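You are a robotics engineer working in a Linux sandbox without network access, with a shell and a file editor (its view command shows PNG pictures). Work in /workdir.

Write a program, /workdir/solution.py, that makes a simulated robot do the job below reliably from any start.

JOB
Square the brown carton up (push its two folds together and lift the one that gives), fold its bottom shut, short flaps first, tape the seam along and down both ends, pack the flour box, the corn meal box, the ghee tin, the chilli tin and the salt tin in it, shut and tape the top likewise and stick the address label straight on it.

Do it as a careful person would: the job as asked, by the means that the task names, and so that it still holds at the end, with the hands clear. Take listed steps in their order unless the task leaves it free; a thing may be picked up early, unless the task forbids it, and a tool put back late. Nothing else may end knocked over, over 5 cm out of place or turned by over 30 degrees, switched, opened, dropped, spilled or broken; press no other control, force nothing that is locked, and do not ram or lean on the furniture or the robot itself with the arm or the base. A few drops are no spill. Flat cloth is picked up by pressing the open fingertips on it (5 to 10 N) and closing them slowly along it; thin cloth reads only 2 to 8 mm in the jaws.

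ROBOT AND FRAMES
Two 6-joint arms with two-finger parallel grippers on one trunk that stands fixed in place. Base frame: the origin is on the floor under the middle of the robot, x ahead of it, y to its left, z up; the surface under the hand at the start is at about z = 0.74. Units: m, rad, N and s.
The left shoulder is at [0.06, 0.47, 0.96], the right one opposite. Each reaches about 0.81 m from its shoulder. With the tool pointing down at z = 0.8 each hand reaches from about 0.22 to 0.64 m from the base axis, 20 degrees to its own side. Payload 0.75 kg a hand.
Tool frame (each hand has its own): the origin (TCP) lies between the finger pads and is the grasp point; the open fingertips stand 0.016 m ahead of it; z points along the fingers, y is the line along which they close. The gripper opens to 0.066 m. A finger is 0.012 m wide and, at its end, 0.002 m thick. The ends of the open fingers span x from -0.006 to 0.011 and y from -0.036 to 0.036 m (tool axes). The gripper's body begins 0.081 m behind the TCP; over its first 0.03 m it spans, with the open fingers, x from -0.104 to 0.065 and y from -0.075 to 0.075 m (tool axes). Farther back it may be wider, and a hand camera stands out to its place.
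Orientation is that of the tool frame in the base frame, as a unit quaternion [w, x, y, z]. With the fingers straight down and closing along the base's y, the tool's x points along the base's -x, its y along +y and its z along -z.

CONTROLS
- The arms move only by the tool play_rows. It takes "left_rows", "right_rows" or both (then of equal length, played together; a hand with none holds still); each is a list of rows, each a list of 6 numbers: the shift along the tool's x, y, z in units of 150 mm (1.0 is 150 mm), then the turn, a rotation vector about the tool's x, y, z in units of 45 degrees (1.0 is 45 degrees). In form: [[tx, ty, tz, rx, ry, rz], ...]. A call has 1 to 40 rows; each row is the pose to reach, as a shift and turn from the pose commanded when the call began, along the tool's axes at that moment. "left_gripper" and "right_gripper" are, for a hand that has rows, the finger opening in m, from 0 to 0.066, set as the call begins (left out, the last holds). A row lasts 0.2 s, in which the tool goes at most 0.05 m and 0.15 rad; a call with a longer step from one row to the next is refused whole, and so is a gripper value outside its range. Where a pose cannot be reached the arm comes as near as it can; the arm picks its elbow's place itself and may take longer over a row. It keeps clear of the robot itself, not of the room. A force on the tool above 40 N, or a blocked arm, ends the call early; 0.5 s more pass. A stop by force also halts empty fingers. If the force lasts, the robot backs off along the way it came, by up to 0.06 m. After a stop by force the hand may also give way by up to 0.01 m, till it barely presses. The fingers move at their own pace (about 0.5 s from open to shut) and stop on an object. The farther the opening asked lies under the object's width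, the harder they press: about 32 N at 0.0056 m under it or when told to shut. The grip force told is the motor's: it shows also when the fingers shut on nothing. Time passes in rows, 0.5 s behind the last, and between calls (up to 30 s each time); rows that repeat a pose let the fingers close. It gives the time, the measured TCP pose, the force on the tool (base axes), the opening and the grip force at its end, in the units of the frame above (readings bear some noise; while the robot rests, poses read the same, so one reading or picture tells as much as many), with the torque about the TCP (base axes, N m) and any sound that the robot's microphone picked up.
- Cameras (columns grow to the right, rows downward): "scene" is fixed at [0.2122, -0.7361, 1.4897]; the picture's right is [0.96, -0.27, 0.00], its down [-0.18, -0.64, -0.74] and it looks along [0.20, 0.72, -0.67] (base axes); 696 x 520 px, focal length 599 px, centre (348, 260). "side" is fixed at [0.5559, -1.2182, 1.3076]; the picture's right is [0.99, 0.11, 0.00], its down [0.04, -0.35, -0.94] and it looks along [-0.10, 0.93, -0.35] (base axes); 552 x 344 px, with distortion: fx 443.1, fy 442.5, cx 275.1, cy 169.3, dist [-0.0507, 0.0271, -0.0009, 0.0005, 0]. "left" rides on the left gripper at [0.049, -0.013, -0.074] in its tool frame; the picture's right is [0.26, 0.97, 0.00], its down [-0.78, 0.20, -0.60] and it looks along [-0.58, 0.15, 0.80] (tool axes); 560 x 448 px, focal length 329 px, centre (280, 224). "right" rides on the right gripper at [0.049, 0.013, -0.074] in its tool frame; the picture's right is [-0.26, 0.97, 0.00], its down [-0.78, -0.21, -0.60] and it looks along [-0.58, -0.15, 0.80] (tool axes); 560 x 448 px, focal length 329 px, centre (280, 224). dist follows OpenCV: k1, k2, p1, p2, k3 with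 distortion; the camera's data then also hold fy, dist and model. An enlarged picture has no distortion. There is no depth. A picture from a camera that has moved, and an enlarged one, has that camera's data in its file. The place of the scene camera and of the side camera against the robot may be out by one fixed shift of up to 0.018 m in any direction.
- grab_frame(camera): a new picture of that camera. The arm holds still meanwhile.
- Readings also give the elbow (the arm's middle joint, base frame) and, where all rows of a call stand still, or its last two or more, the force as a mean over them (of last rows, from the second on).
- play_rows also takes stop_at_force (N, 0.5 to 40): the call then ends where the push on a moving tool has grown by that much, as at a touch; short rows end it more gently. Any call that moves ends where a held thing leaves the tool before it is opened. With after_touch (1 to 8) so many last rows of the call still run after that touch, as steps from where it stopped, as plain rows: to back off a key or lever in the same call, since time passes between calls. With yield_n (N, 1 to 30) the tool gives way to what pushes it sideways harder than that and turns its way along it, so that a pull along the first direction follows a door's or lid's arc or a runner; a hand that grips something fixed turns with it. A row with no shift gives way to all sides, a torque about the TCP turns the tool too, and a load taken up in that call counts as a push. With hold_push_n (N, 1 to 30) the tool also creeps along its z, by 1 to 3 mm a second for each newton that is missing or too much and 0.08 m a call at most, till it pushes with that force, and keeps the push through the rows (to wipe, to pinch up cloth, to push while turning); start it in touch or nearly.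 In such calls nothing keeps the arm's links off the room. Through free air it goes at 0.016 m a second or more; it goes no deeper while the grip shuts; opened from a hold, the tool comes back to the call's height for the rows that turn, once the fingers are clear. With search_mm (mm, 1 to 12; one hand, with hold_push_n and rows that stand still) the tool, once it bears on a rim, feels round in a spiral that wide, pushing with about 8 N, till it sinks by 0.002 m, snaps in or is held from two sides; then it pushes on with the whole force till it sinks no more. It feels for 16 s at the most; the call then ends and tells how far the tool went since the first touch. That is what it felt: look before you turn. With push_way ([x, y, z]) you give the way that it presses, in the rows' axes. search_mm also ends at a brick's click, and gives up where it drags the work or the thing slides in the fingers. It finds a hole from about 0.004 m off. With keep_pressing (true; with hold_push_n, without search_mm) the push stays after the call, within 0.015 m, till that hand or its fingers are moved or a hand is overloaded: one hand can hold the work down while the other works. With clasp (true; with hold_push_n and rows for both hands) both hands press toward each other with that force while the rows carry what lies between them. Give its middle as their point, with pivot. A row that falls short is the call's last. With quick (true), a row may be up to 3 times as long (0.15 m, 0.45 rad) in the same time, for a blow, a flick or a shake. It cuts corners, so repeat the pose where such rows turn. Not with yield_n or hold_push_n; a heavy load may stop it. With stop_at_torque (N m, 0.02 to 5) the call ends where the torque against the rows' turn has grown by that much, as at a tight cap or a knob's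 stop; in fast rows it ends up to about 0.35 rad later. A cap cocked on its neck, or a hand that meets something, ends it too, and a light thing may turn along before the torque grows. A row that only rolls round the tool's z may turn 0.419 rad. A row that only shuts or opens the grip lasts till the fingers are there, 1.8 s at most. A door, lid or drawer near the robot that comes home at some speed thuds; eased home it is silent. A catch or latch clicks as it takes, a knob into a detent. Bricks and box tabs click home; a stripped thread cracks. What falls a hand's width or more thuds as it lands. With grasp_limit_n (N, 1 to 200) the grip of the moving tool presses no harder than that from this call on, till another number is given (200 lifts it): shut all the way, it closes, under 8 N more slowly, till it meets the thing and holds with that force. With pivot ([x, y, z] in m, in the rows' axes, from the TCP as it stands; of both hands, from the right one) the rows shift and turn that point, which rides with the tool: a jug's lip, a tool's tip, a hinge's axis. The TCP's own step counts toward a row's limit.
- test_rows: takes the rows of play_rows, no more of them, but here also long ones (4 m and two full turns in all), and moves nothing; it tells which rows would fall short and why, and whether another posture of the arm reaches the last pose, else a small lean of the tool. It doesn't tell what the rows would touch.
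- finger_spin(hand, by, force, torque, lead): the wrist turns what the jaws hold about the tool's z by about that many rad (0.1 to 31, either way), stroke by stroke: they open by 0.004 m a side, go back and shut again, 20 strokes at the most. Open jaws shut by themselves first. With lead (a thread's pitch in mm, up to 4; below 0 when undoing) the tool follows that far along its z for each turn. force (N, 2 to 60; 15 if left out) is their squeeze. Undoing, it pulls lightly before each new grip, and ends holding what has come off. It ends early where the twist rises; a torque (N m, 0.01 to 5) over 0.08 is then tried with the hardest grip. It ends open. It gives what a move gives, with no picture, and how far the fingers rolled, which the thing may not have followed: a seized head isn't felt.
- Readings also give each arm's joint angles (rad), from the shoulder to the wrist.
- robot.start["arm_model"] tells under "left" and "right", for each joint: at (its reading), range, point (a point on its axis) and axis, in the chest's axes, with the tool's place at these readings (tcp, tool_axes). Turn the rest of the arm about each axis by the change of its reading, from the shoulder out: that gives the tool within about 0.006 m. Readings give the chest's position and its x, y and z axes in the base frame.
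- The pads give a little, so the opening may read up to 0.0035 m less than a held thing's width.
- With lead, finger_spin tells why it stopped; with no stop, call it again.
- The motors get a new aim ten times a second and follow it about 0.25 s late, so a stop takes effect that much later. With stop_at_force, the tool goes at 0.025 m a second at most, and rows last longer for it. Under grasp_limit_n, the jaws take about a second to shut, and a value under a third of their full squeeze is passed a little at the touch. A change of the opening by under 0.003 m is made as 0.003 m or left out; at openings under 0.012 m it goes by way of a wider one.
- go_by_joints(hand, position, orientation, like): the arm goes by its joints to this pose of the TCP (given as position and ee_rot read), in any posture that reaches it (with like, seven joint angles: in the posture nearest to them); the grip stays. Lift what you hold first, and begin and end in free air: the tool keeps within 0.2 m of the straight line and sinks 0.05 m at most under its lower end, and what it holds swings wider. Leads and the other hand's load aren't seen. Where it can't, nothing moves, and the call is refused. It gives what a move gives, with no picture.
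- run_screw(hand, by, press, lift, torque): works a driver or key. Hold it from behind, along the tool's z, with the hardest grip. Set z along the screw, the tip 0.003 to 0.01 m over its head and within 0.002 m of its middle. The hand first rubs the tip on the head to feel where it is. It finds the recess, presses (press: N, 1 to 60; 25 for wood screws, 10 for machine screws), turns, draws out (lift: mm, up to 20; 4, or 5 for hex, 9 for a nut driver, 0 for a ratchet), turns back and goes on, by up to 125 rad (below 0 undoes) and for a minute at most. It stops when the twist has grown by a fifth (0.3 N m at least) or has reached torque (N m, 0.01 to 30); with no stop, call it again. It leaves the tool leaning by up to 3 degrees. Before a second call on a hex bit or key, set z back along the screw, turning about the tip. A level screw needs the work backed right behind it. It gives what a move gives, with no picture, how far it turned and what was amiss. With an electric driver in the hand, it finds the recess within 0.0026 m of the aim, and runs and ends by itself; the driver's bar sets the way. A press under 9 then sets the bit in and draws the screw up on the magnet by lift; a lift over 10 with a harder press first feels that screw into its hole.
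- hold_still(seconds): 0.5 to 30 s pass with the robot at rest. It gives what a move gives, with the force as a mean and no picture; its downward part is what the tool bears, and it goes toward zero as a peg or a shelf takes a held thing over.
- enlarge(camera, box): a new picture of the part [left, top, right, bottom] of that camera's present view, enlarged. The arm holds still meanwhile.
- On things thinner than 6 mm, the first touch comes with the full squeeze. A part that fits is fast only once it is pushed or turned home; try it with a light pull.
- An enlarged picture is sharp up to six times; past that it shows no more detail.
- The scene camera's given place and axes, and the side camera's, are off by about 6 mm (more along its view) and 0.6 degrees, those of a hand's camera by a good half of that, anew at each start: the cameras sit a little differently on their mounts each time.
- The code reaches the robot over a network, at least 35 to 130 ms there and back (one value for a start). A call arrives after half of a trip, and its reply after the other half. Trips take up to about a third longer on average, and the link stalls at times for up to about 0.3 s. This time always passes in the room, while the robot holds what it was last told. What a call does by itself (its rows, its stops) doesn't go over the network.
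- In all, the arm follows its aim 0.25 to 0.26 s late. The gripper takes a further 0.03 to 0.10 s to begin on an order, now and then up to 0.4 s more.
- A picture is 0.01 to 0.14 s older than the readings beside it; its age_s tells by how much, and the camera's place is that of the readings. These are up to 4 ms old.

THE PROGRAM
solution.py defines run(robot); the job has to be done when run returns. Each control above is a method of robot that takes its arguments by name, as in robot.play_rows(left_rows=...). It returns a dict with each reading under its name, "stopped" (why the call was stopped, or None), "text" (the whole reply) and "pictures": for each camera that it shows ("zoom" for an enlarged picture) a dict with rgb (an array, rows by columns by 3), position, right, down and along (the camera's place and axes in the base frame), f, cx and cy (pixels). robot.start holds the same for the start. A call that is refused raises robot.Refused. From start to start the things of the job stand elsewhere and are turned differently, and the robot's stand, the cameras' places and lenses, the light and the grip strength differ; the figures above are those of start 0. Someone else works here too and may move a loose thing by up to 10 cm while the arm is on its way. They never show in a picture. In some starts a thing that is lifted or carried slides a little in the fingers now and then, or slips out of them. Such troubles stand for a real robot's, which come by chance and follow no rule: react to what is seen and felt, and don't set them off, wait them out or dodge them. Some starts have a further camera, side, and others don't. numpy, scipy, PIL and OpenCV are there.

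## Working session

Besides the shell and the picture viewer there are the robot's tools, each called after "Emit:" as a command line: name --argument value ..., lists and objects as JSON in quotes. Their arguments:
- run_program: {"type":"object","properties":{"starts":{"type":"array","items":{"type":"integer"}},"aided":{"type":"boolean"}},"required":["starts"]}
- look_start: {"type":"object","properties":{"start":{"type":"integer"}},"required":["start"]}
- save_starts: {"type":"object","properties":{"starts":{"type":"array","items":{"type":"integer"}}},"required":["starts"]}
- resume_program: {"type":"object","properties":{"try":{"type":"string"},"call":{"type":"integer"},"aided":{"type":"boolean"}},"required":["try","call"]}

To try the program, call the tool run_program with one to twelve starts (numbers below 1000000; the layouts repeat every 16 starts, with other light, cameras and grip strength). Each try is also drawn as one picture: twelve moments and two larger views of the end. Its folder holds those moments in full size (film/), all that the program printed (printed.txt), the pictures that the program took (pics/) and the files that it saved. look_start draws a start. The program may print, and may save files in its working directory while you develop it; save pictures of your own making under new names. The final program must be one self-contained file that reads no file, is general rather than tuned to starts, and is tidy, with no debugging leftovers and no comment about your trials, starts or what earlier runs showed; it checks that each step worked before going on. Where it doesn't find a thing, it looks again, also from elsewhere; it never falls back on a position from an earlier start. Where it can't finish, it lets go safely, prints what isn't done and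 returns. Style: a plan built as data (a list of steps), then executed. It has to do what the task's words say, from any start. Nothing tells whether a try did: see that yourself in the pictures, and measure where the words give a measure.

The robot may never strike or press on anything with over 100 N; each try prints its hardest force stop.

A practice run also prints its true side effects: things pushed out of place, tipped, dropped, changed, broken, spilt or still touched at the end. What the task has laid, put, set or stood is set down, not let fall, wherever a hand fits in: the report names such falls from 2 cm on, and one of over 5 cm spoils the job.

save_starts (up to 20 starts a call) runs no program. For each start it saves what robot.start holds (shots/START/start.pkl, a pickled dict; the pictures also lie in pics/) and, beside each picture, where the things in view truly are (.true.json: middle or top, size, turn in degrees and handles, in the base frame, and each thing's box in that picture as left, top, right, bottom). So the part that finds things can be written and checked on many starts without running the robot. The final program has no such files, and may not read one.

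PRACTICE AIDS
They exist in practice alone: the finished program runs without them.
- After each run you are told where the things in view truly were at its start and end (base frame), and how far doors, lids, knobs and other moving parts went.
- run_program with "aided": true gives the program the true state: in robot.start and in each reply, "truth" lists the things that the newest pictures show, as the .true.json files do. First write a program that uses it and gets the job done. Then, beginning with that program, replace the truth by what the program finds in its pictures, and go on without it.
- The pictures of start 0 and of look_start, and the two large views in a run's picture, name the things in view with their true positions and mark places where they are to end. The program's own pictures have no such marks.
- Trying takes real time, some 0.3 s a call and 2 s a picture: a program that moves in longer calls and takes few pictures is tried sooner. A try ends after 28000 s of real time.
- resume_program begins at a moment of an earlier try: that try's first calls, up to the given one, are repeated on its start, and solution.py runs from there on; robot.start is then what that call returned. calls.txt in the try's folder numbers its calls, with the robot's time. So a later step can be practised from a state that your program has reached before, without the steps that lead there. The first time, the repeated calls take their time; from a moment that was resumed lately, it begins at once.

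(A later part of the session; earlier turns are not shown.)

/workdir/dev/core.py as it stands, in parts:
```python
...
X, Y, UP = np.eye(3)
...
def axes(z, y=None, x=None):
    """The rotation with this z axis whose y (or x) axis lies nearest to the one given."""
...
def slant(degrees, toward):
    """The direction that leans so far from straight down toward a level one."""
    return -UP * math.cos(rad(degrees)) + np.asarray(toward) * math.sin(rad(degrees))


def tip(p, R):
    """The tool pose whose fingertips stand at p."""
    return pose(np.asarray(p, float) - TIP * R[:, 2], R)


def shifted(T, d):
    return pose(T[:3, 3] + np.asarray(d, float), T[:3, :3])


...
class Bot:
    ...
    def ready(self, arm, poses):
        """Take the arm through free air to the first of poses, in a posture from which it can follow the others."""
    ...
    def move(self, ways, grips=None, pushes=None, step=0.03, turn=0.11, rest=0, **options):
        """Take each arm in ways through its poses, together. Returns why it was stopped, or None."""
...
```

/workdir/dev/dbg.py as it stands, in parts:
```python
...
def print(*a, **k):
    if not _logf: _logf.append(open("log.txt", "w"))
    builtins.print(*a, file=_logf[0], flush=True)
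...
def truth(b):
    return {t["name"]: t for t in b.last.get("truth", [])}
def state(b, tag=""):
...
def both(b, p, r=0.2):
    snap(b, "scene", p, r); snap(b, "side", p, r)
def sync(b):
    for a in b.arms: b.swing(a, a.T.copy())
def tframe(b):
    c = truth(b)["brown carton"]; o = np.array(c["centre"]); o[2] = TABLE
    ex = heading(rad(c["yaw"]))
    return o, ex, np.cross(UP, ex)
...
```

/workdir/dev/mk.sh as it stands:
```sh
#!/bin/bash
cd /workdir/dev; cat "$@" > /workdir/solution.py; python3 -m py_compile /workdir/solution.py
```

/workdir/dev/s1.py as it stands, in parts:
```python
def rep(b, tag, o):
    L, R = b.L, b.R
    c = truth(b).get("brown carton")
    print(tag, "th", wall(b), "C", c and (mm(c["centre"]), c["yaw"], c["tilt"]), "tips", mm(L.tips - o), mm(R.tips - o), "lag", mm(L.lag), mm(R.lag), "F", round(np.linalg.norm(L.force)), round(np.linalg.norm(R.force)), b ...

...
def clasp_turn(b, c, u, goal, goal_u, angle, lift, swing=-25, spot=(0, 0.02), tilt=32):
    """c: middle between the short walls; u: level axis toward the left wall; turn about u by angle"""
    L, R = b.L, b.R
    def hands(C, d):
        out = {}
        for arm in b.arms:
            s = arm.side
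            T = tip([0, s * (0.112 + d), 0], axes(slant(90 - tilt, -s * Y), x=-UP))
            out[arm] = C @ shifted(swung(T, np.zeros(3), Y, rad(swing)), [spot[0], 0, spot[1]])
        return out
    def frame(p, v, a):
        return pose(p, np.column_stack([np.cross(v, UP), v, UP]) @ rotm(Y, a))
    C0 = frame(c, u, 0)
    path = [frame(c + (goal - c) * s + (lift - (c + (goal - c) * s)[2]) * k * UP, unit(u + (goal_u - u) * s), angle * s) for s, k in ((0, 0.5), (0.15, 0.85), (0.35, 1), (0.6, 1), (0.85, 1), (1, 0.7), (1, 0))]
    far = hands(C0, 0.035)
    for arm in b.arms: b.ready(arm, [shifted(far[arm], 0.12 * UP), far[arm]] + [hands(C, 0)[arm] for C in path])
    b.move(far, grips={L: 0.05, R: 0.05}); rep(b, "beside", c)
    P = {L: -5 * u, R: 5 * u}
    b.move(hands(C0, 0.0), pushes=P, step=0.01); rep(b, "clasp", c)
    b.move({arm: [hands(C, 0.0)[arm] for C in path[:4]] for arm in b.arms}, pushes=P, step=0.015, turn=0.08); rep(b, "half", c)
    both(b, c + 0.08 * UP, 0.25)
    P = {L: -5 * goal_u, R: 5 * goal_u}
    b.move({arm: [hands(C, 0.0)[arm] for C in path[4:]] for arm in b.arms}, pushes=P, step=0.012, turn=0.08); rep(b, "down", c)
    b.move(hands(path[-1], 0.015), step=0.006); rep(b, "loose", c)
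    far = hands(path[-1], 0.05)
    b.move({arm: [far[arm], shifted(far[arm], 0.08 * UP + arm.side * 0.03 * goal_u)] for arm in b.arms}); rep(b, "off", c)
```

Emit:
resume_program --try "032_start8" --call 19 --aided true

```text
start 8: the program ran to its end; ended at 78 s after 21 calls; force stops 0; side effects: kit carton is still touched; kit carton right is still touched; picture: runs/033_start8/film.png
truly, at the start (base frame, m): brown carton middle [0.438, 0.176, 0.742], turned -90.0 degrees; flour box middle [0.456, 0.448, 0.761], turned -35.0 degrees; brown carton inside top [0.394, 0.176, 0.818], turned -90.0 degrees; corn meal box middle [0.575, 0.519, 0.761], turned 24.0 degrees; ghee tin middle [0.298, 0.356, 0.761], turned -72.0 degrees; chilli tin middle [0.446, 0.635, 0.758], turned -171.0 degrees; salt tin middle [0.28, 0.47, 0.758], turned 159.0 degrees; address label middle [0.438, -0.37, 0.815], turned -64.0 degrees; brown carton back bottom flap middle [0.35, 0.026, 0.751], turned to 0.0 degrees (shut 90.0, open 0.0); brown carton right bottom flap middle [0.354, -0.004, 0.744], turned to -0.0 degrees (shut 90.0, open 0.0); brown carton front bottom flap middle [0.349, 0.176, 0.742], turned to 0.0 degrees (shut 90.0, open 0.0); brown carton back wall middle [0.439, 0.026, 0.751], turned to 178.0 degrees (shut 90.0, open 0.0); brown carton left bottom flap middle [0.353, 0.206, 0.748], turned to 0.0 degrees (shut 90.0, open 0.0); brown carton right wall middle [0.439, -0.004, 0.744], turned to 2.0 degrees (shut 90.0, open 0.0); brown carton left wall middle [0.438, 0.206, 0.748], turned to 2.0 degrees (shut 90.0, open 0.0); brown carton back top flap middle [0.527, 0.026, 0.751], turned to 0.0 degrees (shut 90.0, open 0.0)
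truly, at the end (base frame, m): brown carton middle [0.453, 0.048, 0.791], turned -98.0 degrees; flour box middle [0.456, 0.448, 0.761], turned -35.0 degrees; brown carton inside top [0.404, 0.018, 0.858], turned -98.0 degrees; corn meal box middle [0.575, 0.519, 0.761], turned 24.0 degrees; ghee tin middle [0.298, 0.356, 0.761], turned -72.0 degrees; chilli tin middle [0.446, 0.635, 0.758], turned -171.0 degrees; salt tin middle [0.28, 0.47, 0.758], turned 159.0 degrees; address label middle [0.438, -0.37, 0.815], turned -64.0 degrees; brown carton right wall middle [0.435, -0.079, 0.81], turned to 92.3 degrees (shut 90.0, open 0.0); brown carton right top flap middle [0.52, -0.09, 0.81], turned to -0.0 degrees (shut 90.0, open 0.0); brown carton left wall middle [0.461, 0.108, 0.91], turned to 92.3 degrees (shut 90.0, open 0.0); brown carton left bottom flap middle [0.377, 0.12, 0.91], turned to -0.0 degrees (shut 90.0, open 0.0); brown carton right bottom flap middle [0.351, -0.067, 0.81], turned to 0.0 degrees (shut 90.0, open 0.0); brown carton front bottom flap middle [0.365, 0.06, 0.791], turned to 0.0 degrees (shut 90.0, open 0.0); brown carton back wall middle [0.444, -0.018, 0.929], turned to 87.7 degrees (shut 90.0, open 0.0); red tape gun middle [0.506, -0.183, 0.769], turned -1.0 degrees
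truly, parts that move: brown carton back bottom flap turns from 90 (shut) to 0 (open) degrees: 0 at the start, 0 to 0.1 on the way, 0.1 at the end; brown carton right bottom flap turns from 90 (shut) to 0 (open) degrees: -0 at the start, -0 to -0 on the way, 0 at the end; brown carton front bottom flap turns from 90 (shut) to 0 (open) degrees: 0 at the start, 0 to 0 on the way, 0 at the end; brown carton back wall turns from 90 (shut) to 0 (open) degrees: 178 at the start, 45 to 178 on the way, 87.7 at the end; brown carton left bottom flap turns from 90 (shut) to 0 (open) degrees: 0 at the start, 0 to 0 on the way, -0 at the end; brown carton right wall turns from 90 (shut) to 0 (open) degrees: 2 at the start, 2 to 135 on the way, 92.3 at the end; brown carton left wall turns from 90 (shut) to 0 (open) degrees: 2 at the start, 2 to 135 on the way, 92.3 at the end; brown carton back top flap turns from 90 (shut) to 0 (open) degrees: 0 at the start, 0 to 0 on the way, 0 at the end
```

```bash
cd /workdir; dev/lg
```

```text
0 th 91.8 C ([444, 20, 742], -91.0, 0) tips [2, 149, 17] [-4, -145, 15] lag [1, 0, 2] [1, 0, 3] F 3 3 
f5 th 89.3 C ([447, 22, 742], -93.0, 0) tips [4, 115, 18] [-4, -109, 18] lag [-2, -1, 1] [1, -1, 1] F 14 15 
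 z0.01 th 89.5 C ([446, 22, 742], -93.0, 0) tips [5, 116, 27] [-5, -109, 25] lag [-2, -1, 2] [1, -1, 3] F 10 9 
 z0.025 th 89.7 C ([446, 22, 742], -93.0, 0) tips [6, 116, 43] [-4, -109, 41] lag [-3, -1, 0] [1, -2, 2] F 12 10 
 back th 89.5 C ([446, 21, 742], -93.0, 0) tips [4, 115, 19] [-4, -109, 18] lag [-2, -1, 0] [0, -1, 0] F 14 12 
f10 th 89.4 C ([446, 21, 742], -93.0, 0) tips [3, 114, 21] [-5, -110, 19] lag [-1, 1, -2] [1, 0, 0] F 19 20 
 z0.01 th 89.9 C ([446, 21, 742], -93.0, 0) tips [4, 115, 26] [-6, -110, 24] lag [-2, 0, 2] [3, -1, 4] F 13 15 
 z0.025 th 90.1 C ([446, 21, 742], -93.0, 0) tips [4, 115, 43] [-6, -109, 41] lag [-2, 0, 1] [2, -2, 3] F 15 12 
 back th 90.4 C ([446, 20, 742], -93.0, 0) tips [4, 116, 19] [-5, -109, 19] lag [-2, -1, 0] [2, -2, -1] F 18 19 
f15 th 122.6 C ([447, 6, 779], -97.0, 20) tips [-6, 101, 23] [-17, -95, 25] lag [9, 13, -4] [14, -15, -6] F 10 11 
 z0.01 th 135.0 C ([435, 11, 800], -95.0, 34) tips [-23, 83, 33] [-32, -79, 33] lag [25, 31, -4] [29, -31, -5] F 11 8 
 z0.025 th 135.0 C ([436, 16, 808], -94.0, 39) tips [-23, 82, 47] [-32, -78, 49] lag [25, 32, -3] [29, -32, -5] F 10 8 
 back th 135.0 C ([438, 11, 798], -94.0, 32) tips [-20, 85, 26] [-32, -78, 26] lag [23, 30, -8] [29, -32, -8] F 9 14 
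```

```bash
cd /workdir/dev; cat > e11.py <<'EOF'
def main(b):
    sync(b); L, R = b.L, b.R
    for name, t, xdir, w, z, dy in (("low tilt", 8, "dn", 0.05, 0.045, 0), ("closed", 32, "dn", 0, 0.03, 0), ("closed thin", 32, "rob", 0, 0.03, 0), ("flipped", 32, "up", 0.05, 0.045, 0), ("V", 54, "rob", 0.05, 0.0786 - 0.0147 + 0.006, -0.020)):
        o, ex, ey = tframe(b); c = o + 0.078 * UP
        A = {a: tip(c - a.side * (0.112 + dy) * ex + z * UP, axes(slant(90 - t, a.side * ex), x={"dn": -UP, "up": UP, "rob": -ey}[xdir])) for a in b.arms}
        out = {a: shifted(A[a], -a.side * 0.03 * ex) for a in b.arms}
        for a in b.arms: b.ready(a, [shifted(out[a], 0.1 * UP - a.side * 0.02 * ex), out[a], A[a]])
        b.move(out, grips={L: w, R: w})
        P = {a: a.side * 6 * ex for a in b.arms}
        b.move(A, pushes=P, step=0.008); rep(b, name, c)
        b.move({a: shifted(A[a], 0.02 * UP) for a in b.arms}, pushes=P, step=0.005); rep(b, " up", c)
        b.move(A, pushes=P, step=0.005)
        b.move(out, step=0.008)
        b.move({a: shifted(out[a], 0.1 * UP - a.side * 0.02 * ex) for a in b.arms})
EOF
./mk.sh core.py dbg.py s1.py e11.py
```

```text
(no output)
```

Emit:
resume_program --try "032_start8" --call 16 --aided true

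```text
start 8: the program ran to its end; ended at 120 s after 42 calls; force stops 0; side effects: none; picture: runs/034_start8/film.png
truly, at the start (base frame, m): brown carton middle [0.438, 0.176, 0.742], turned -90.0 degrees; flour box middle [0.456, 0.448, 0.761], turned -35.0 degrees; brown carton inside top [0.394, 0.176, 0.818], turned -90.0 degrees; corn meal box middle [0.575, 0.519, 0.761], turned 24.0 degrees; ghee tin middle [0.298, 0.356, 0.761], turned -72.0 degrees; chilli tin middle [0.446, 0.635, 0.758], turned -171.0 degrees; salt tin middle [0.28, 0.47, 0.758], turned 159.0 degrees; address label middle [0.438, -0.37, 0.815], turned -64.0 degrees; brown carton back bottom flap middle [0.35, 0.026, 0.751], turned to 0.0 degrees (shut 90.0, open 0.0); brown carton right bottom flap middle [0.354, -0.004, 0.744], turned to -0.0 degrees (shut 90.0, open 0.0); brown carton front bottom flap middle [0.349, 0.176, 0.742], turned to 0.0 degrees (shut 90.0, open 0.0); brown carton back wall middle [0.439, 0.026, 0.751], turned to 178.0 degrees (shut 90.0, open 0.0); brown carton left bottom flap middle [0.353, 0.206, 0.748], turned to 0.0 degrees (shut 90.0, open 0.0); brown carton right wall middle [0.439, -0.004, 0.744], turned to 2.0 degrees (shut 90.0, open 0.0); brown carton left wall middle [0.438, 0.206, 0.748], turned to 2.0 degrees (shut 90.0, open 0.0); brown carton back top flap middle [0.527, 0.026, 0.751], turned to 0.0 degrees (shut 90.0, open 0.0)
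truly, at the end (base frame, m): brown carton middle [0.462, -0.012, 0.742], turned -89.0 degrees; flour box middle [0.456, 0.448, 0.761], turned -35.0 degrees; brown carton inside top [0.417, -0.013, 0.818], turned -89.0 degrees; corn meal box middle [0.575, 0.519, 0.761], turned 24.0 degrees; ghee tin middle [0.298, 0.356, 0.761], turned -72.0 degrees; chilli tin middle [0.446, 0.635, 0.758], turned -171.0 degrees; salt tin middle [0.28, 0.47, 0.758], turned 159.0 degrees; address label middle [0.438, -0.37, 0.815], turned -64.0 degrees; brown carton back wall middle [0.462, -0.007, 0.895], turned to 88.1 degrees (shut 90.0, open 0.0); brown carton left wall middle [0.459, 0.098, 0.819], turned to 91.9 degrees (shut 90.0, open 0.0); brown carton back bottom flap middle [0.373, -0.009, 0.895], turned to 0.1 degrees (shut 90.0, open 0.0); brown carton left bottom flap middle [0.375, 0.096, 0.819], turned to -0.0 degrees (shut 90.0, open 0.0); brown carton right wall middle [0.464, -0.116, 0.819], turned to 91.9 degrees (shut 90.0, open 0.0); brown carton back top flap middle [0.55, -0.005, 0.895], turned to 0.0 degrees (shut 90.0, open 0.0); brown carton left top flap middle [0.544, 0.099, 0.819], turned to 0.0 degrees (shut 90.0, open 0.0); brown carton right bottom flap middle [0.379, -0.118, 0.819], turned to 0.0 degrees (shut 90.0, open 0.0)
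truly, parts that move: brown carton back bottom flap turns from 90 (shut) to 0 (open) degrees: 0 at the start, 0 to 0.1 on the way, 0.1 at the end; brown carton right bottom flap turns from 90 (shut) to 0 (open) degrees: -0 at the start, -0 to -0 on the way, 0 at the end; brown carton front bottom flap turns from 90 (shut) to 0 (open) degrees: 0 at the start, 0 to 0 on the way, 0 at the end; brown carton back wall turns from 90 (shut) to 0 (open) degrees: 178 at the start, 45 to 178 on the way, 88.1 at the end; brown carton left bottom flap turns from 90 (shut) to 0 (open) degrees: 0 at the start, 0 to 0 on the way, -0 at the end; brown carton right wall turns from 90 (shut) to 0 (open) degrees: 2 at the start, 2 to 135 on the way, 91.9 at the end; brown carton left wall turns from 90 (shut) to 0 (open) degrees: 2 at the start, 2 to 106.3 on the way, 91.9 at the end; brown carton back top flap turns from 90 (shut) to 0 (open) degrees: 0 at the start, 0 to 0 on the way, 0 at the end
```

```bash
cd /workdir; dev/lg
```

```text
low tilt th 88.9 C ([453, 19, 742], -92.0, 0) tips [7, 114, 44] [-3, -111, 45] lag [-5, -2, 1] [1, -1, 0] F 16 20 
 up th 92.2 C ([451, 13, 758], -92.0, 0) tips [5, 115, 61] [-4, -110, 62] lag [-3, -3, 4] [2, -2, 3] F 16 16 
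closed th 89.9 C ([451, 9, 742], -89.0, 0) tips [2, 112, 29] [-3, -112, 30] lag [0, 0, 1] [1, 0, 0] F 17 17 
 up th 90.8 C ([452, 7, 742], -89.0, 0) tips [2, 112, 49] [-2, -112, 49] lag [0, 0, 1] [0, 0, 1] F 11 10 
closed thin th 93.3 C ([453, -4, 742], -88.0, 0) tips [-5, 112, 29] [4, -110, 31] lag [1, 0, 1] [0, -2, -1] F 16 16 
 up th 106.3 C ([454, -17, 752], -87.0, 6) tips [-7, 110, 48] [0, -106, 52] lag [3, 2, 2] [4, -6, -2] F 9 8 
flipped th 88.7 C ([456, -20, 742], -88.0, 0) tips [-2, 117, 43] [10, -115, 43] lag [-6, -5, 2] [-2, 3, 2] F 20 17 
 up th 89.3 C ([456, -20, 742], -88.0, 0) tips [-3, 117, 63] [9, -114, 63] lag [-5, -5, 2] [-1, 3, 2] F 10 11 
V th 87.2 C ([459, -14, 742], -88.0, 0) tips [-6, 87, 73] [0, -89, 71] lag [3, 5, -3] [3, -3, -2] F 21 18 
 up th 87.2 C ([456, -14, 758], -88.0, 1) tips [-7, 88, 88] [-1, -88, 89] lag [4, 4, 1] [4, -4, 1] F 9 9 
```

```bash
cd /workdir/dev; sed -i 's/b.move(far, grips={L: 0.05, R: 0.05})/b.move(far, grips={L: 0.042, R: 0.042})/; s/P = {L: -5 \* u, R: 5 \* u}/P = {L: -6 * u, R: 6 * u}/; s/P = {L: -5 \* goal_u, R: 5 \* goal_u}/P = {L: -6 * goal_u, R: 6 * goal_u}/' s1.py
cat > e11.py <<'EOF'
def main(b):
    sync(b); L, R = b.L, b.R
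    o, ex, ey = tframe(b); c = o + 0.078 * UP
    clasp_turn(b, c, -ex, np.array([0.42, 0.05, 0.74 + 0.1275]), Y, math.pi / 2, 0.905, swing=-20, spot=(-0.004, 0.035), tilt=3)
    state(b); print(truth(b))
    both(b, [0.42, 0.05, 0.87], 0.25)
EOF
./mk.sh core.py dbg.py s1.py e11.py
```

```text
(no output)
```

Emit:
resume_program --try "032_start8" --call 16 --aided true

```text
start 8: the program ran to its end; ended at 50 s after 4 calls; force stops 0; side effects: none; picture: runs/035_start8/film.png
truly, at the start (base frame, m): brown carton middle [0.438, 0.176, 0.742], turned -90.0 degrees; flour box middle [0.456, 0.448, 0.761], turned -35.0 degrees; brown carton inside top [0.394, 0.176, 0.818], turned -90.0 degrees; corn meal box middle [0.575, 0.519, 0.761], turned 24.0 degrees; ghee tin middle [0.298, 0.356, 0.761], turned -72.0 degrees; chilli tin middle [0.446, 0.635, 0.758], turned -171.0 degrees; salt tin middle [0.28, 0.47, 0.758], turned 159.0 degrees; address label middle [0.438, -0.37, 0.815], turned -64.0 degrees; brown carton back bottom flap middle [0.35, 0.026, 0.751], turned to 0.0 degrees (shut 90.0, open 0.0); brown carton right bottom flap middle [0.354, -0.004, 0.744], turned to -0.0 degrees (shut 90.0, open 0.0); brown carton front bottom flap middle [0.349, 0.176, 0.742], turned to 0.0 degrees (shut 90.0, open 0.0); brown carton back wall middle [0.439, 0.026, 0.751], turned to 178.0 degrees (shut 90.0, open 0.0); brown carton left bottom flap middle [0.353, 0.206, 0.748], turned to 0.0 degrees (shut 90.0, open 0.0); brown carton right wall middle [0.439, -0.004, 0.744], turned to 2.0 degrees (shut 90.0, open 0.0); brown carton left wall middle [0.438, 0.206, 0.748], turned to 2.0 degrees (shut 90.0, open 0.0); brown carton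 back top flap middle [0.527, 0.026, 0.751], turned to 0.0 degrees (shut 90.0, open 0.0)
truly, at the end (base frame, m): brown carton middle [0.444, 0.02, 0.742], turned -91.0 degrees; flour box middle [0.456, 0.448, 0.761], turned -35.0 degrees; corn meal box middle [0.575, 0.519, 0.761], turned 24.0 degrees; ghee tin middle [0.298, 0.356, 0.761], turned -72.0 degrees; chilli tin middle [0.446, 0.635, 0.758], turned -171.0 degrees; salt tin middle [0.28, 0.47, 0.758], turned 159.0 degrees; address label middle [0.438, -0.37, 0.815], turned -64.0 degrees; brown carton left wall middle [0.446, 0.13, 0.819], turned to 91.8 degrees (shut 90.0, open 0.0); brown carton right wall middle [0.442, -0.084, 0.819], turned to 91.8 degrees (shut 90.0, open 0.0); brown carton back wall middle [0.444, 0.025, 0.895], turned to 88.2 degrees (shut 90.0, open 0.0); brown carton left bottom flap middle [0.361, 0.131, 0.819], turned to -0.0 degrees (shut 90.0, open 0.0); brown carton right top flap middle [0.527, -0.086, 0.819], turned to 0.0 degrees (shut 90.0, open 0.0); brown carton left top flap middle [0.531, 0.128, 0.819], turned to -0.0 degrees (shut 90.0, open 0.0); brown carton back bottom flap middle [0.356, 0.027, 0.895], turned to 0.0 degrees (shut 90.0, open 0.0); brown carton back top flap middle [0.533, 0.024, 0.895], turned to 0.0 degrees (shut 90.0, open 0.0); brown carton right bottom flap middle [0.357, -0.082, 0.819], turned to 0.0 degrees (shut 90.0, open 0.0)
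truly, parts that move: brown carton back bottom flap turns from 90 (shut) to 0 (open) degrees: 0 at the start, 0 to 0 on the way, 0 at the end; brown carton right bottom flap turns from 90 (shut) to 0 (open) degrees: -0 at the start, -0 to -0 on the way, 0 at the end; brown carton front bottom flap turns from 90 (shut) to 0 (open) degrees: 0 at the start, 0 to 0 on the way, 0 at the end; brown carton back wall turns from 90 (shut) to 0 (open) degrees: 178 at the start, 88.2 to 178 on the way, 88.2 at the end; brown carton left bottom flap turns from 90 (shut) to 0 (open) degrees: 0 at the start, 0 to 0 on the way, -0 at the end; brown carton right wall turns from 90 (shut) to 0 (open) degrees: 2 at the start, 2 to 91.8 on the way, 91.8 at the end; brown carton left wall turns from 90 (shut) to 0 (open) degrees: 2 at the start, 2 to 91.8 on the way, 91.8 at the end; brown carton back top flap turns from 90 (shut) to 0 (open) degrees: 0 at the start, 0 to 0 on the way, 0 at the end
EXC                                  ^^^^^^^^^^^^^^^^^^^^^^^^^^^
           ~~~~~~~~~~~~^^
Refused: it found no way there; nothing moved
```

```bash
cd /workdir; dev/lg | head -8; python3 dev/mont.py l -s 0.45 -c 4 'pics/*zoom.png'; cat $(ls -d runs/* | tail -1)/calls.txt | tail -3
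```

```text
Traceback (most recent call last):
  File "solution.py", line 349, in run
    main(b)
    ~~~~^^^
  File "solution.py", line 435, in main
    clasp_turn(b, c, -ex, np.array([0.42, 0.05, 0.74 + 0.1275]), Y, math.pi / 2, 0.905, swing=-20, spot=(-0.004, 0.035), tilt=3)
    ~~~~~~~~~~^^^^^^^^^^^^^^^^^^^^^^^^^^^^^^^^^^^^^^^^^^^^^^^^^^^^^^^^^^^^^^^^^^^^^^^^^^^^^^^^^^^^^^^^^^^^^^^^^^^^^^^^^^^^^^^^^^
  File "solution.py", line 421, in clasp_turn
17 45.1 s go_by_joints
18 45.9 s go_by_joints
19 49.7 s go_by_jointsTraceback (most recent call last):
  File "/workdir/dev/mont.py", line 27, in <module>
    H, W = max(i.shape[0] for i in ims), max(i.shape[1] for i in ims)
           ~~~^^^^^^^^^^^^^^^^^^^^^^^^^
ValueError: max() iterable argument is empty
```

View /tmp/m.png

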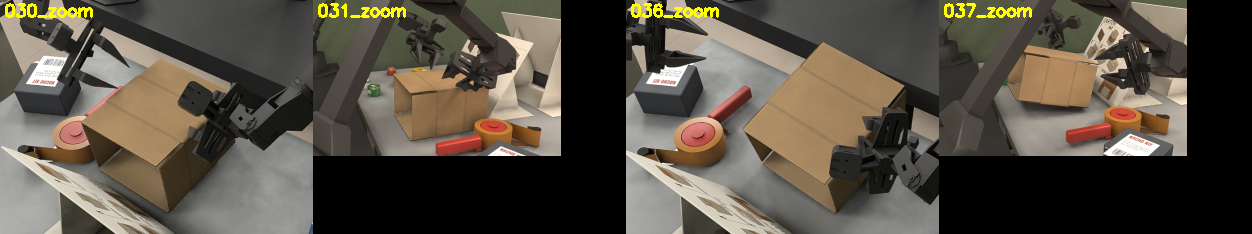

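```bash
cd /workdir/dev; ls; cat core.py
```

```text
core.py
dbg.py
e1.py
e10.py
e11.py
e2.py
e3.py
e4.py
e5.py
e6.py
e7.py
e8.py
e9.py
fit1.py
fit2.py
fit3.py
fit4.py
fit5.py
lg
lib0.py
lib1.py
mk.sh
mont.py
off.py
s1.py
topv.py
ut.py
import math

import cv2
import numpy as np
from scipy.spatial.transform import Rotation

rad, deg = math.radians, math.degrees
X, Y, UP = np.eye(3)
TABLE = 0.74
TIP = 0.016


class Trouble(Exception):
    """A step did not work and cannot be mended."""


# ---------------------------------------------------------------- geometry

def unit(v):
    v = np.asarray(v, float)
    return v / np.linalg.norm(v)


def heading(angle):
    return np.array([math.cos(angle), math.sin(angle), 0.0])


def wrap(angle, period=2 * math.pi):
    return (angle + period / 2) % period - period / 2


def rotm(axis, angle):
    x, y, z = unit(axis)
    K = np.array([[0, -z, y], [z, 0, -x], [-y, x, 0]])
    return np.eye(3) + math.sin(angle) * K + (1 - math.cos(angle)) * K @ K


def rotvec(R):
    return Rotation.from_matrix(R).as_rotvec()


def pose(p, R=None):
    T = np.eye(4)
    T[:3, 3] = p
    if R is not None:
        T[:3, :3] = R
    return T


def level(p, yaw):
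    return pose(p, rotm(UP, yaw))


def inv(T):
    return pose(-T[:3, :3].T @ T[:3, 3], T[:3, :3].T)


def at(T, p):
    return np.asarray(p, float) @ T[:3, :3].T + T[:3, 3]


def axes(z, y=None, x=None):
    """The rotation with this z axis whose y (or x) axis lies nearest to the one given."""
    z = unit(z)
    if y is not None:
        y = unit(np.asarray(y, float) - z * np.dot(y, z))
        return np.column_stack([np.cross(y, z), y, z])
    x = unit(np.asarray(x, float) - z * np.dot(x, z))
    return np.column_stack([x, np.cross(z, x), z])


def slant(degrees, toward):
    """The direction that leans so far from straight down toward a level one."""
    return -UP * math.cos(rad(degrees)) + np.asarray(toward) * math.sin(rad(degrees))


def tip(p, R):
    """The tool pose whose fingertips stand at p."""
    return pose(np.asarray(p, float) - TIP * R[:, 2], R)


def shifted(T, d):
    return pose(T[:3, 3] + np.asarray(d, float), T[:3, :3])


def backed(T, d):
    return shifted(T, -d * T[:3, 2])


def swung(T, point, axis, angle):
    R = rotm(axis, angle)
    return pose(point + R @ (T[:3, 3] - point), R @ T[:3, :3])


def blend(A, B, s):
    turn = Rotation.from_rotvec(s * rotvec(A[:3, :3].T @ B[:3, :3])).as_matrix()
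    return pose(A[:3, 3] + s * (B[:3, 3] - A[:3, 3]), A[:3, :3] @ turn)


def apart(A, B):
    return np.linalg.norm(A[:3, 3] - B[:3, 3]), np.linalg.norm(rotvec(A[:3, :3].T @ B[:3, :3]))


# ---------------------------------------------------------------- the arms

JOINTS = [0, 1, 3, 4, 5, 6]
STIFFNESS = np.array([65.0, 300, 300, 30, 80, 13])


class Arm:
    """One arm: its kinematics, its readings, where it is meant to be (aim) and what it was told (cmd)."""

    def __init__(self, name, start):
        model, chest = start["arm_model"][name], np.array(start["chest position"])
        self.name = name
        self.side = 1 if name == "left" else -1
        self.zero = np.array(model["at"])[JOINTS]
        self.limits = np.array(model["range"])[JOINTS]
        self.points = np.array(model["point"])[JOINTS] + chest
        self.axes = np.array([unit(model["axis"][i]) for i in JOINTS])
        R = np.array(model["tool_axes"]).T
        self.home = pose(np.array(model["tcp"]) + chest, axes(R[:, 2], y=R[:, 1]))
        self.read(start)
        self.rebase(self.T)

    def read(self, reply):
        n = self.name
        w, x, y, z = reply[n + "_ee_rot"]
        self.T = pose(reply[n + "_position"], Rotation.from_quat([x, y, z, w]).as_matrix())
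        self.q = np.array(reply[n + "_joint angles"])[JOINTS]
        self.force = np.array(reply[n + "_contact_force"])
        self.gap = reply[n + "_finger_gap"]

    def rebase(self, T):
        self.aim, self.cmd = T.copy(), T.copy()
        self.q_aim = self.ik(T, self.q)[0]
        self.slack, self.push = np.zeros(6), np.zeros(3)

    @property
    def tips(self):
        return at(self.T, [0, 0, TIP])

    @property
    def lag(self):
        """How far the fingertips are short of their aim."""
        return at(self.aim, [0, 0, TIP]) - self.tips

    def fk(self, q):
        R, t = np.eye(3), np.zeros(3)
        points, lines = np.empty((6, 3)), np.empty((6, 3))
        for i in range(6):
            points[i], lines[i] = R @ self.points[i] + t, R @ self.axes[i]
            R = R @ rotm(self.axes[i], q[i] - self.zero[i])
            t = points[i] - R @ self.points[i]
        return pose(t, R) @ self.home, points, lines

    def ik(self, T, q, rounds=40):
        q = np.array(q, float)
        for _ in range(rounds):
            F, points, lines = self.fk(q)
            e = np.r_[T[:3, 3] - F[:3, 3], 0.2 * rotvec(T[:3, :3] @ F[:3, :3].T)]
            if np.linalg.norm(e) < 1e-4:
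                break
            J = np.vstack([np.cross(lines, F[:3, 3] - points).T, 0.2 * lines.T])
            d = J.T @ np.linalg.solve(J @ J.T + 1e-4 * np.eye(6), e)
            q = np.clip(q + d * min(1, 0.4 / np.abs(d).max()), self.limits[:, 0], self.limits[:, 1])
        return q, np.linalg.norm(e)

    def postures(self, T):
        """The joint angles, elbow up, that reach T."""
        found = []
        for roll in (-2.2, -0.7, 0.7, 2.2):
            for bend in (-1.0, 1.0):
                for spin in (-1.6, 1.6):
                    q, miss = self.ik(T, [0.6, 0.3, 1.5, roll, bend, spin], 25)
                    if miss < 3e-4 and all(np.abs(q - other).max() > 0.1 for other in found):
                        found.append(q)
        return found

    def room(self, q, poses):
        """How far (rad) the joints stay from their limits and from a stretched wrist along poses; -1 if out of reach."""
        least, T = 1.0, self.fk(q)[0]
        for goal in poses:
            d, a = apart(T, goal)
            n = max(1, math.ceil(max(d / 0.04, a / 0.15)))
            for i in range(n):
                nxt, miss = self.ik(blend(T, goal, (i + 1) / n), q, 12)
                if miss > 3e-4 or np.abs(nxt - q).max() > 0.7:
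                    return -1.0
                q = nxt
                least = min(least, (q - self.limits[:, 0]).min(), (self.limits[:, 1] - q).min(), abs(q[4]))
            T = goal
        return least

    def advance(self, T, push):
        """Aim at T with this push at the fingertips; returns the pose to command, which leads by the joints' give."""
        q, _ = self.ik(T, self.q_aim)
        F, points, lines = self.fk(q)
        lever = np.cross(lines[1], points[4] - points[1])[2]
        low = np.array([-0.003, min(0.068 * lever, -0.008), -0.016, -0.003, -0.004, -0.004])
        high = np.array([0.003, 0.010 * lever, 0.0, 0.003, 0.004, 0.004])
        give = np.cross(lines, at(F, [0, 0, TIP]) - points) / STIFFNESS[:, None]
        self.slack = np.clip(self.slack + 3 * (q - self.q_aim) + 4 * give @ (push - self.push), low, high)
        G = self.fk(q + self.slack + give @ push)[0]
        self.aim, self.q_aim, self.push = T, q, push
        return pose(T[:3, 3] + G[:3, 3] - F[:3, 3], G[:3, :3] @ F[:3, :3].T @ T[:3, :3])


class Bot:
    """Moves both arms through absolute poses."""

    def __init__(self, robot):
        self.robot = robot
        self.last = robot.start
        self.L, self.R = Arm("left", robot.start), Arm("right", robot.start)
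        self.arms = (self.L, self.R)

    def took(self, reply):
        self.last = reply
        for arm in self.arms:
            arm.read(reply)
        return reply

    def swing(self, arm, T, like=None):
        """Go to T by the joints, in the posture nearest to the one given."""
        q = [float(v) for v in (arm.q if like is None else like)]
        x, y, z, w = (float(v) for v in Rotation.from_matrix(T[:3, :3]).as_quat())
        self.took(self.robot.go_by_joints(hand=arm.name, position=T[:3, 3].tolist(), orientation=[w, x, y, z],
                                          like=q[:2] + [0.0] + q[2:]))
        arm.rebase(arm.T if self.last["stopped"] else T)

    def ready(self, arm, poses):
        """Take the arm through free air to the first of poses, in a posture from which it can follow the others."""
        if arm.room(arm.q_aim, poses) > 0.12:
            self.move({arm: poses[0]}, step=0.04, turn=0.13)
            return
        scored = [(min(arm.room(q, poses), 0.3) - 0.01 * np.abs(q - arm.q).sum(), tuple(q)) for q in arm.postures(poses[0])]
        if not scored or max(scored)[0] < -0.5:
            raise Trouble(f"the {arm.name} arm cannot reach its work")
        self.swing(arm, poses[0], max(scored)[1])

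    def move(self, ways, grips=None, pushes=None, step=0.03, turn=0.11, rest=0, **options):
        """Take each arm in ways through its poses, together. Returns why it was stopped, or None."""
        grips, pushes = grips or {}, pushes or {}
        ways = {arm: [w] if isinstance(w, np.ndarray) else list(w) for arm, w in ways.items()}
        for arm in list(grips) + list(pushes):
            ways.setdefault(arm, [arm.aim])
        legs = max(len(w) for w in ways.values())
        ways = {arm: [arm.aim] + w + [w[-1]] * (legs - len(w)) for arm, w in ways.items()}
        aims = {arm: [] for arm in ways}
        for i in range(legs):
            spans = [apart(w[i], w[i + 1]) for w in ways.values()]
            n = max(1, *(math.ceil(max(d / step, a / turn)) for d, a in spans))
            for arm, w in ways.items():
                aims[arm] += [blend(w[i], w[i + 1], (j + 1) / n) for j in range(n)]
        cmds = {}
        for arm, poses in aims.items():
            first, last = arm.push, np.asarray(pushes.get(arm, np.zeros(3)), float)
            cmds[arm] = [arm.cmd] + [arm.advance(T, first + (last - first) * (j + 1) / len(poses)) for j, T in enumerate(poses)]
        rows = {arm: [] for arm in ways}
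        for i in range(len(next(iter(aims.values())))):
            spans = [apart(c[i], c[i + 1]) for c in cmds.values()]
            n = max(1, *(math.ceil(max(d / min(0.048, step + 0.008), a / 0.145)) for d, a in spans))
            for arm, c in cmds.items():
                rows[arm] += [blend(c[i], c[i + 1], (j + 1) / n) for j in range(n)]
        for arm in rows:
            rows[arm] += rows[arm][-1:] * rest
        for i in range(0, len(next(iter(rows.values()))), 40):
            call = dict(options)
            for arm, poses in rows.items():
                steps = [inv(arm.cmd) @ T for T in poses[i:i + 40]]
                call[arm.name + "_rows"] = [np.r_[D[:3, 3] / 0.15, rotvec(D[:3, :3]) / (math.pi / 4)].tolist() for D in steps]
                arm.cmd = poses[i:i + 40][-1]
                if i == 0 and arm in grips:
                    call[arm.name + "_gripper"] = float(grips[arm])
            if self.took(self.robot.play_rows(**call))["stopped"]:
                for arm in rows:
                    arm.rebase(arm.T)
                break
        return self.last["stopped"]
```

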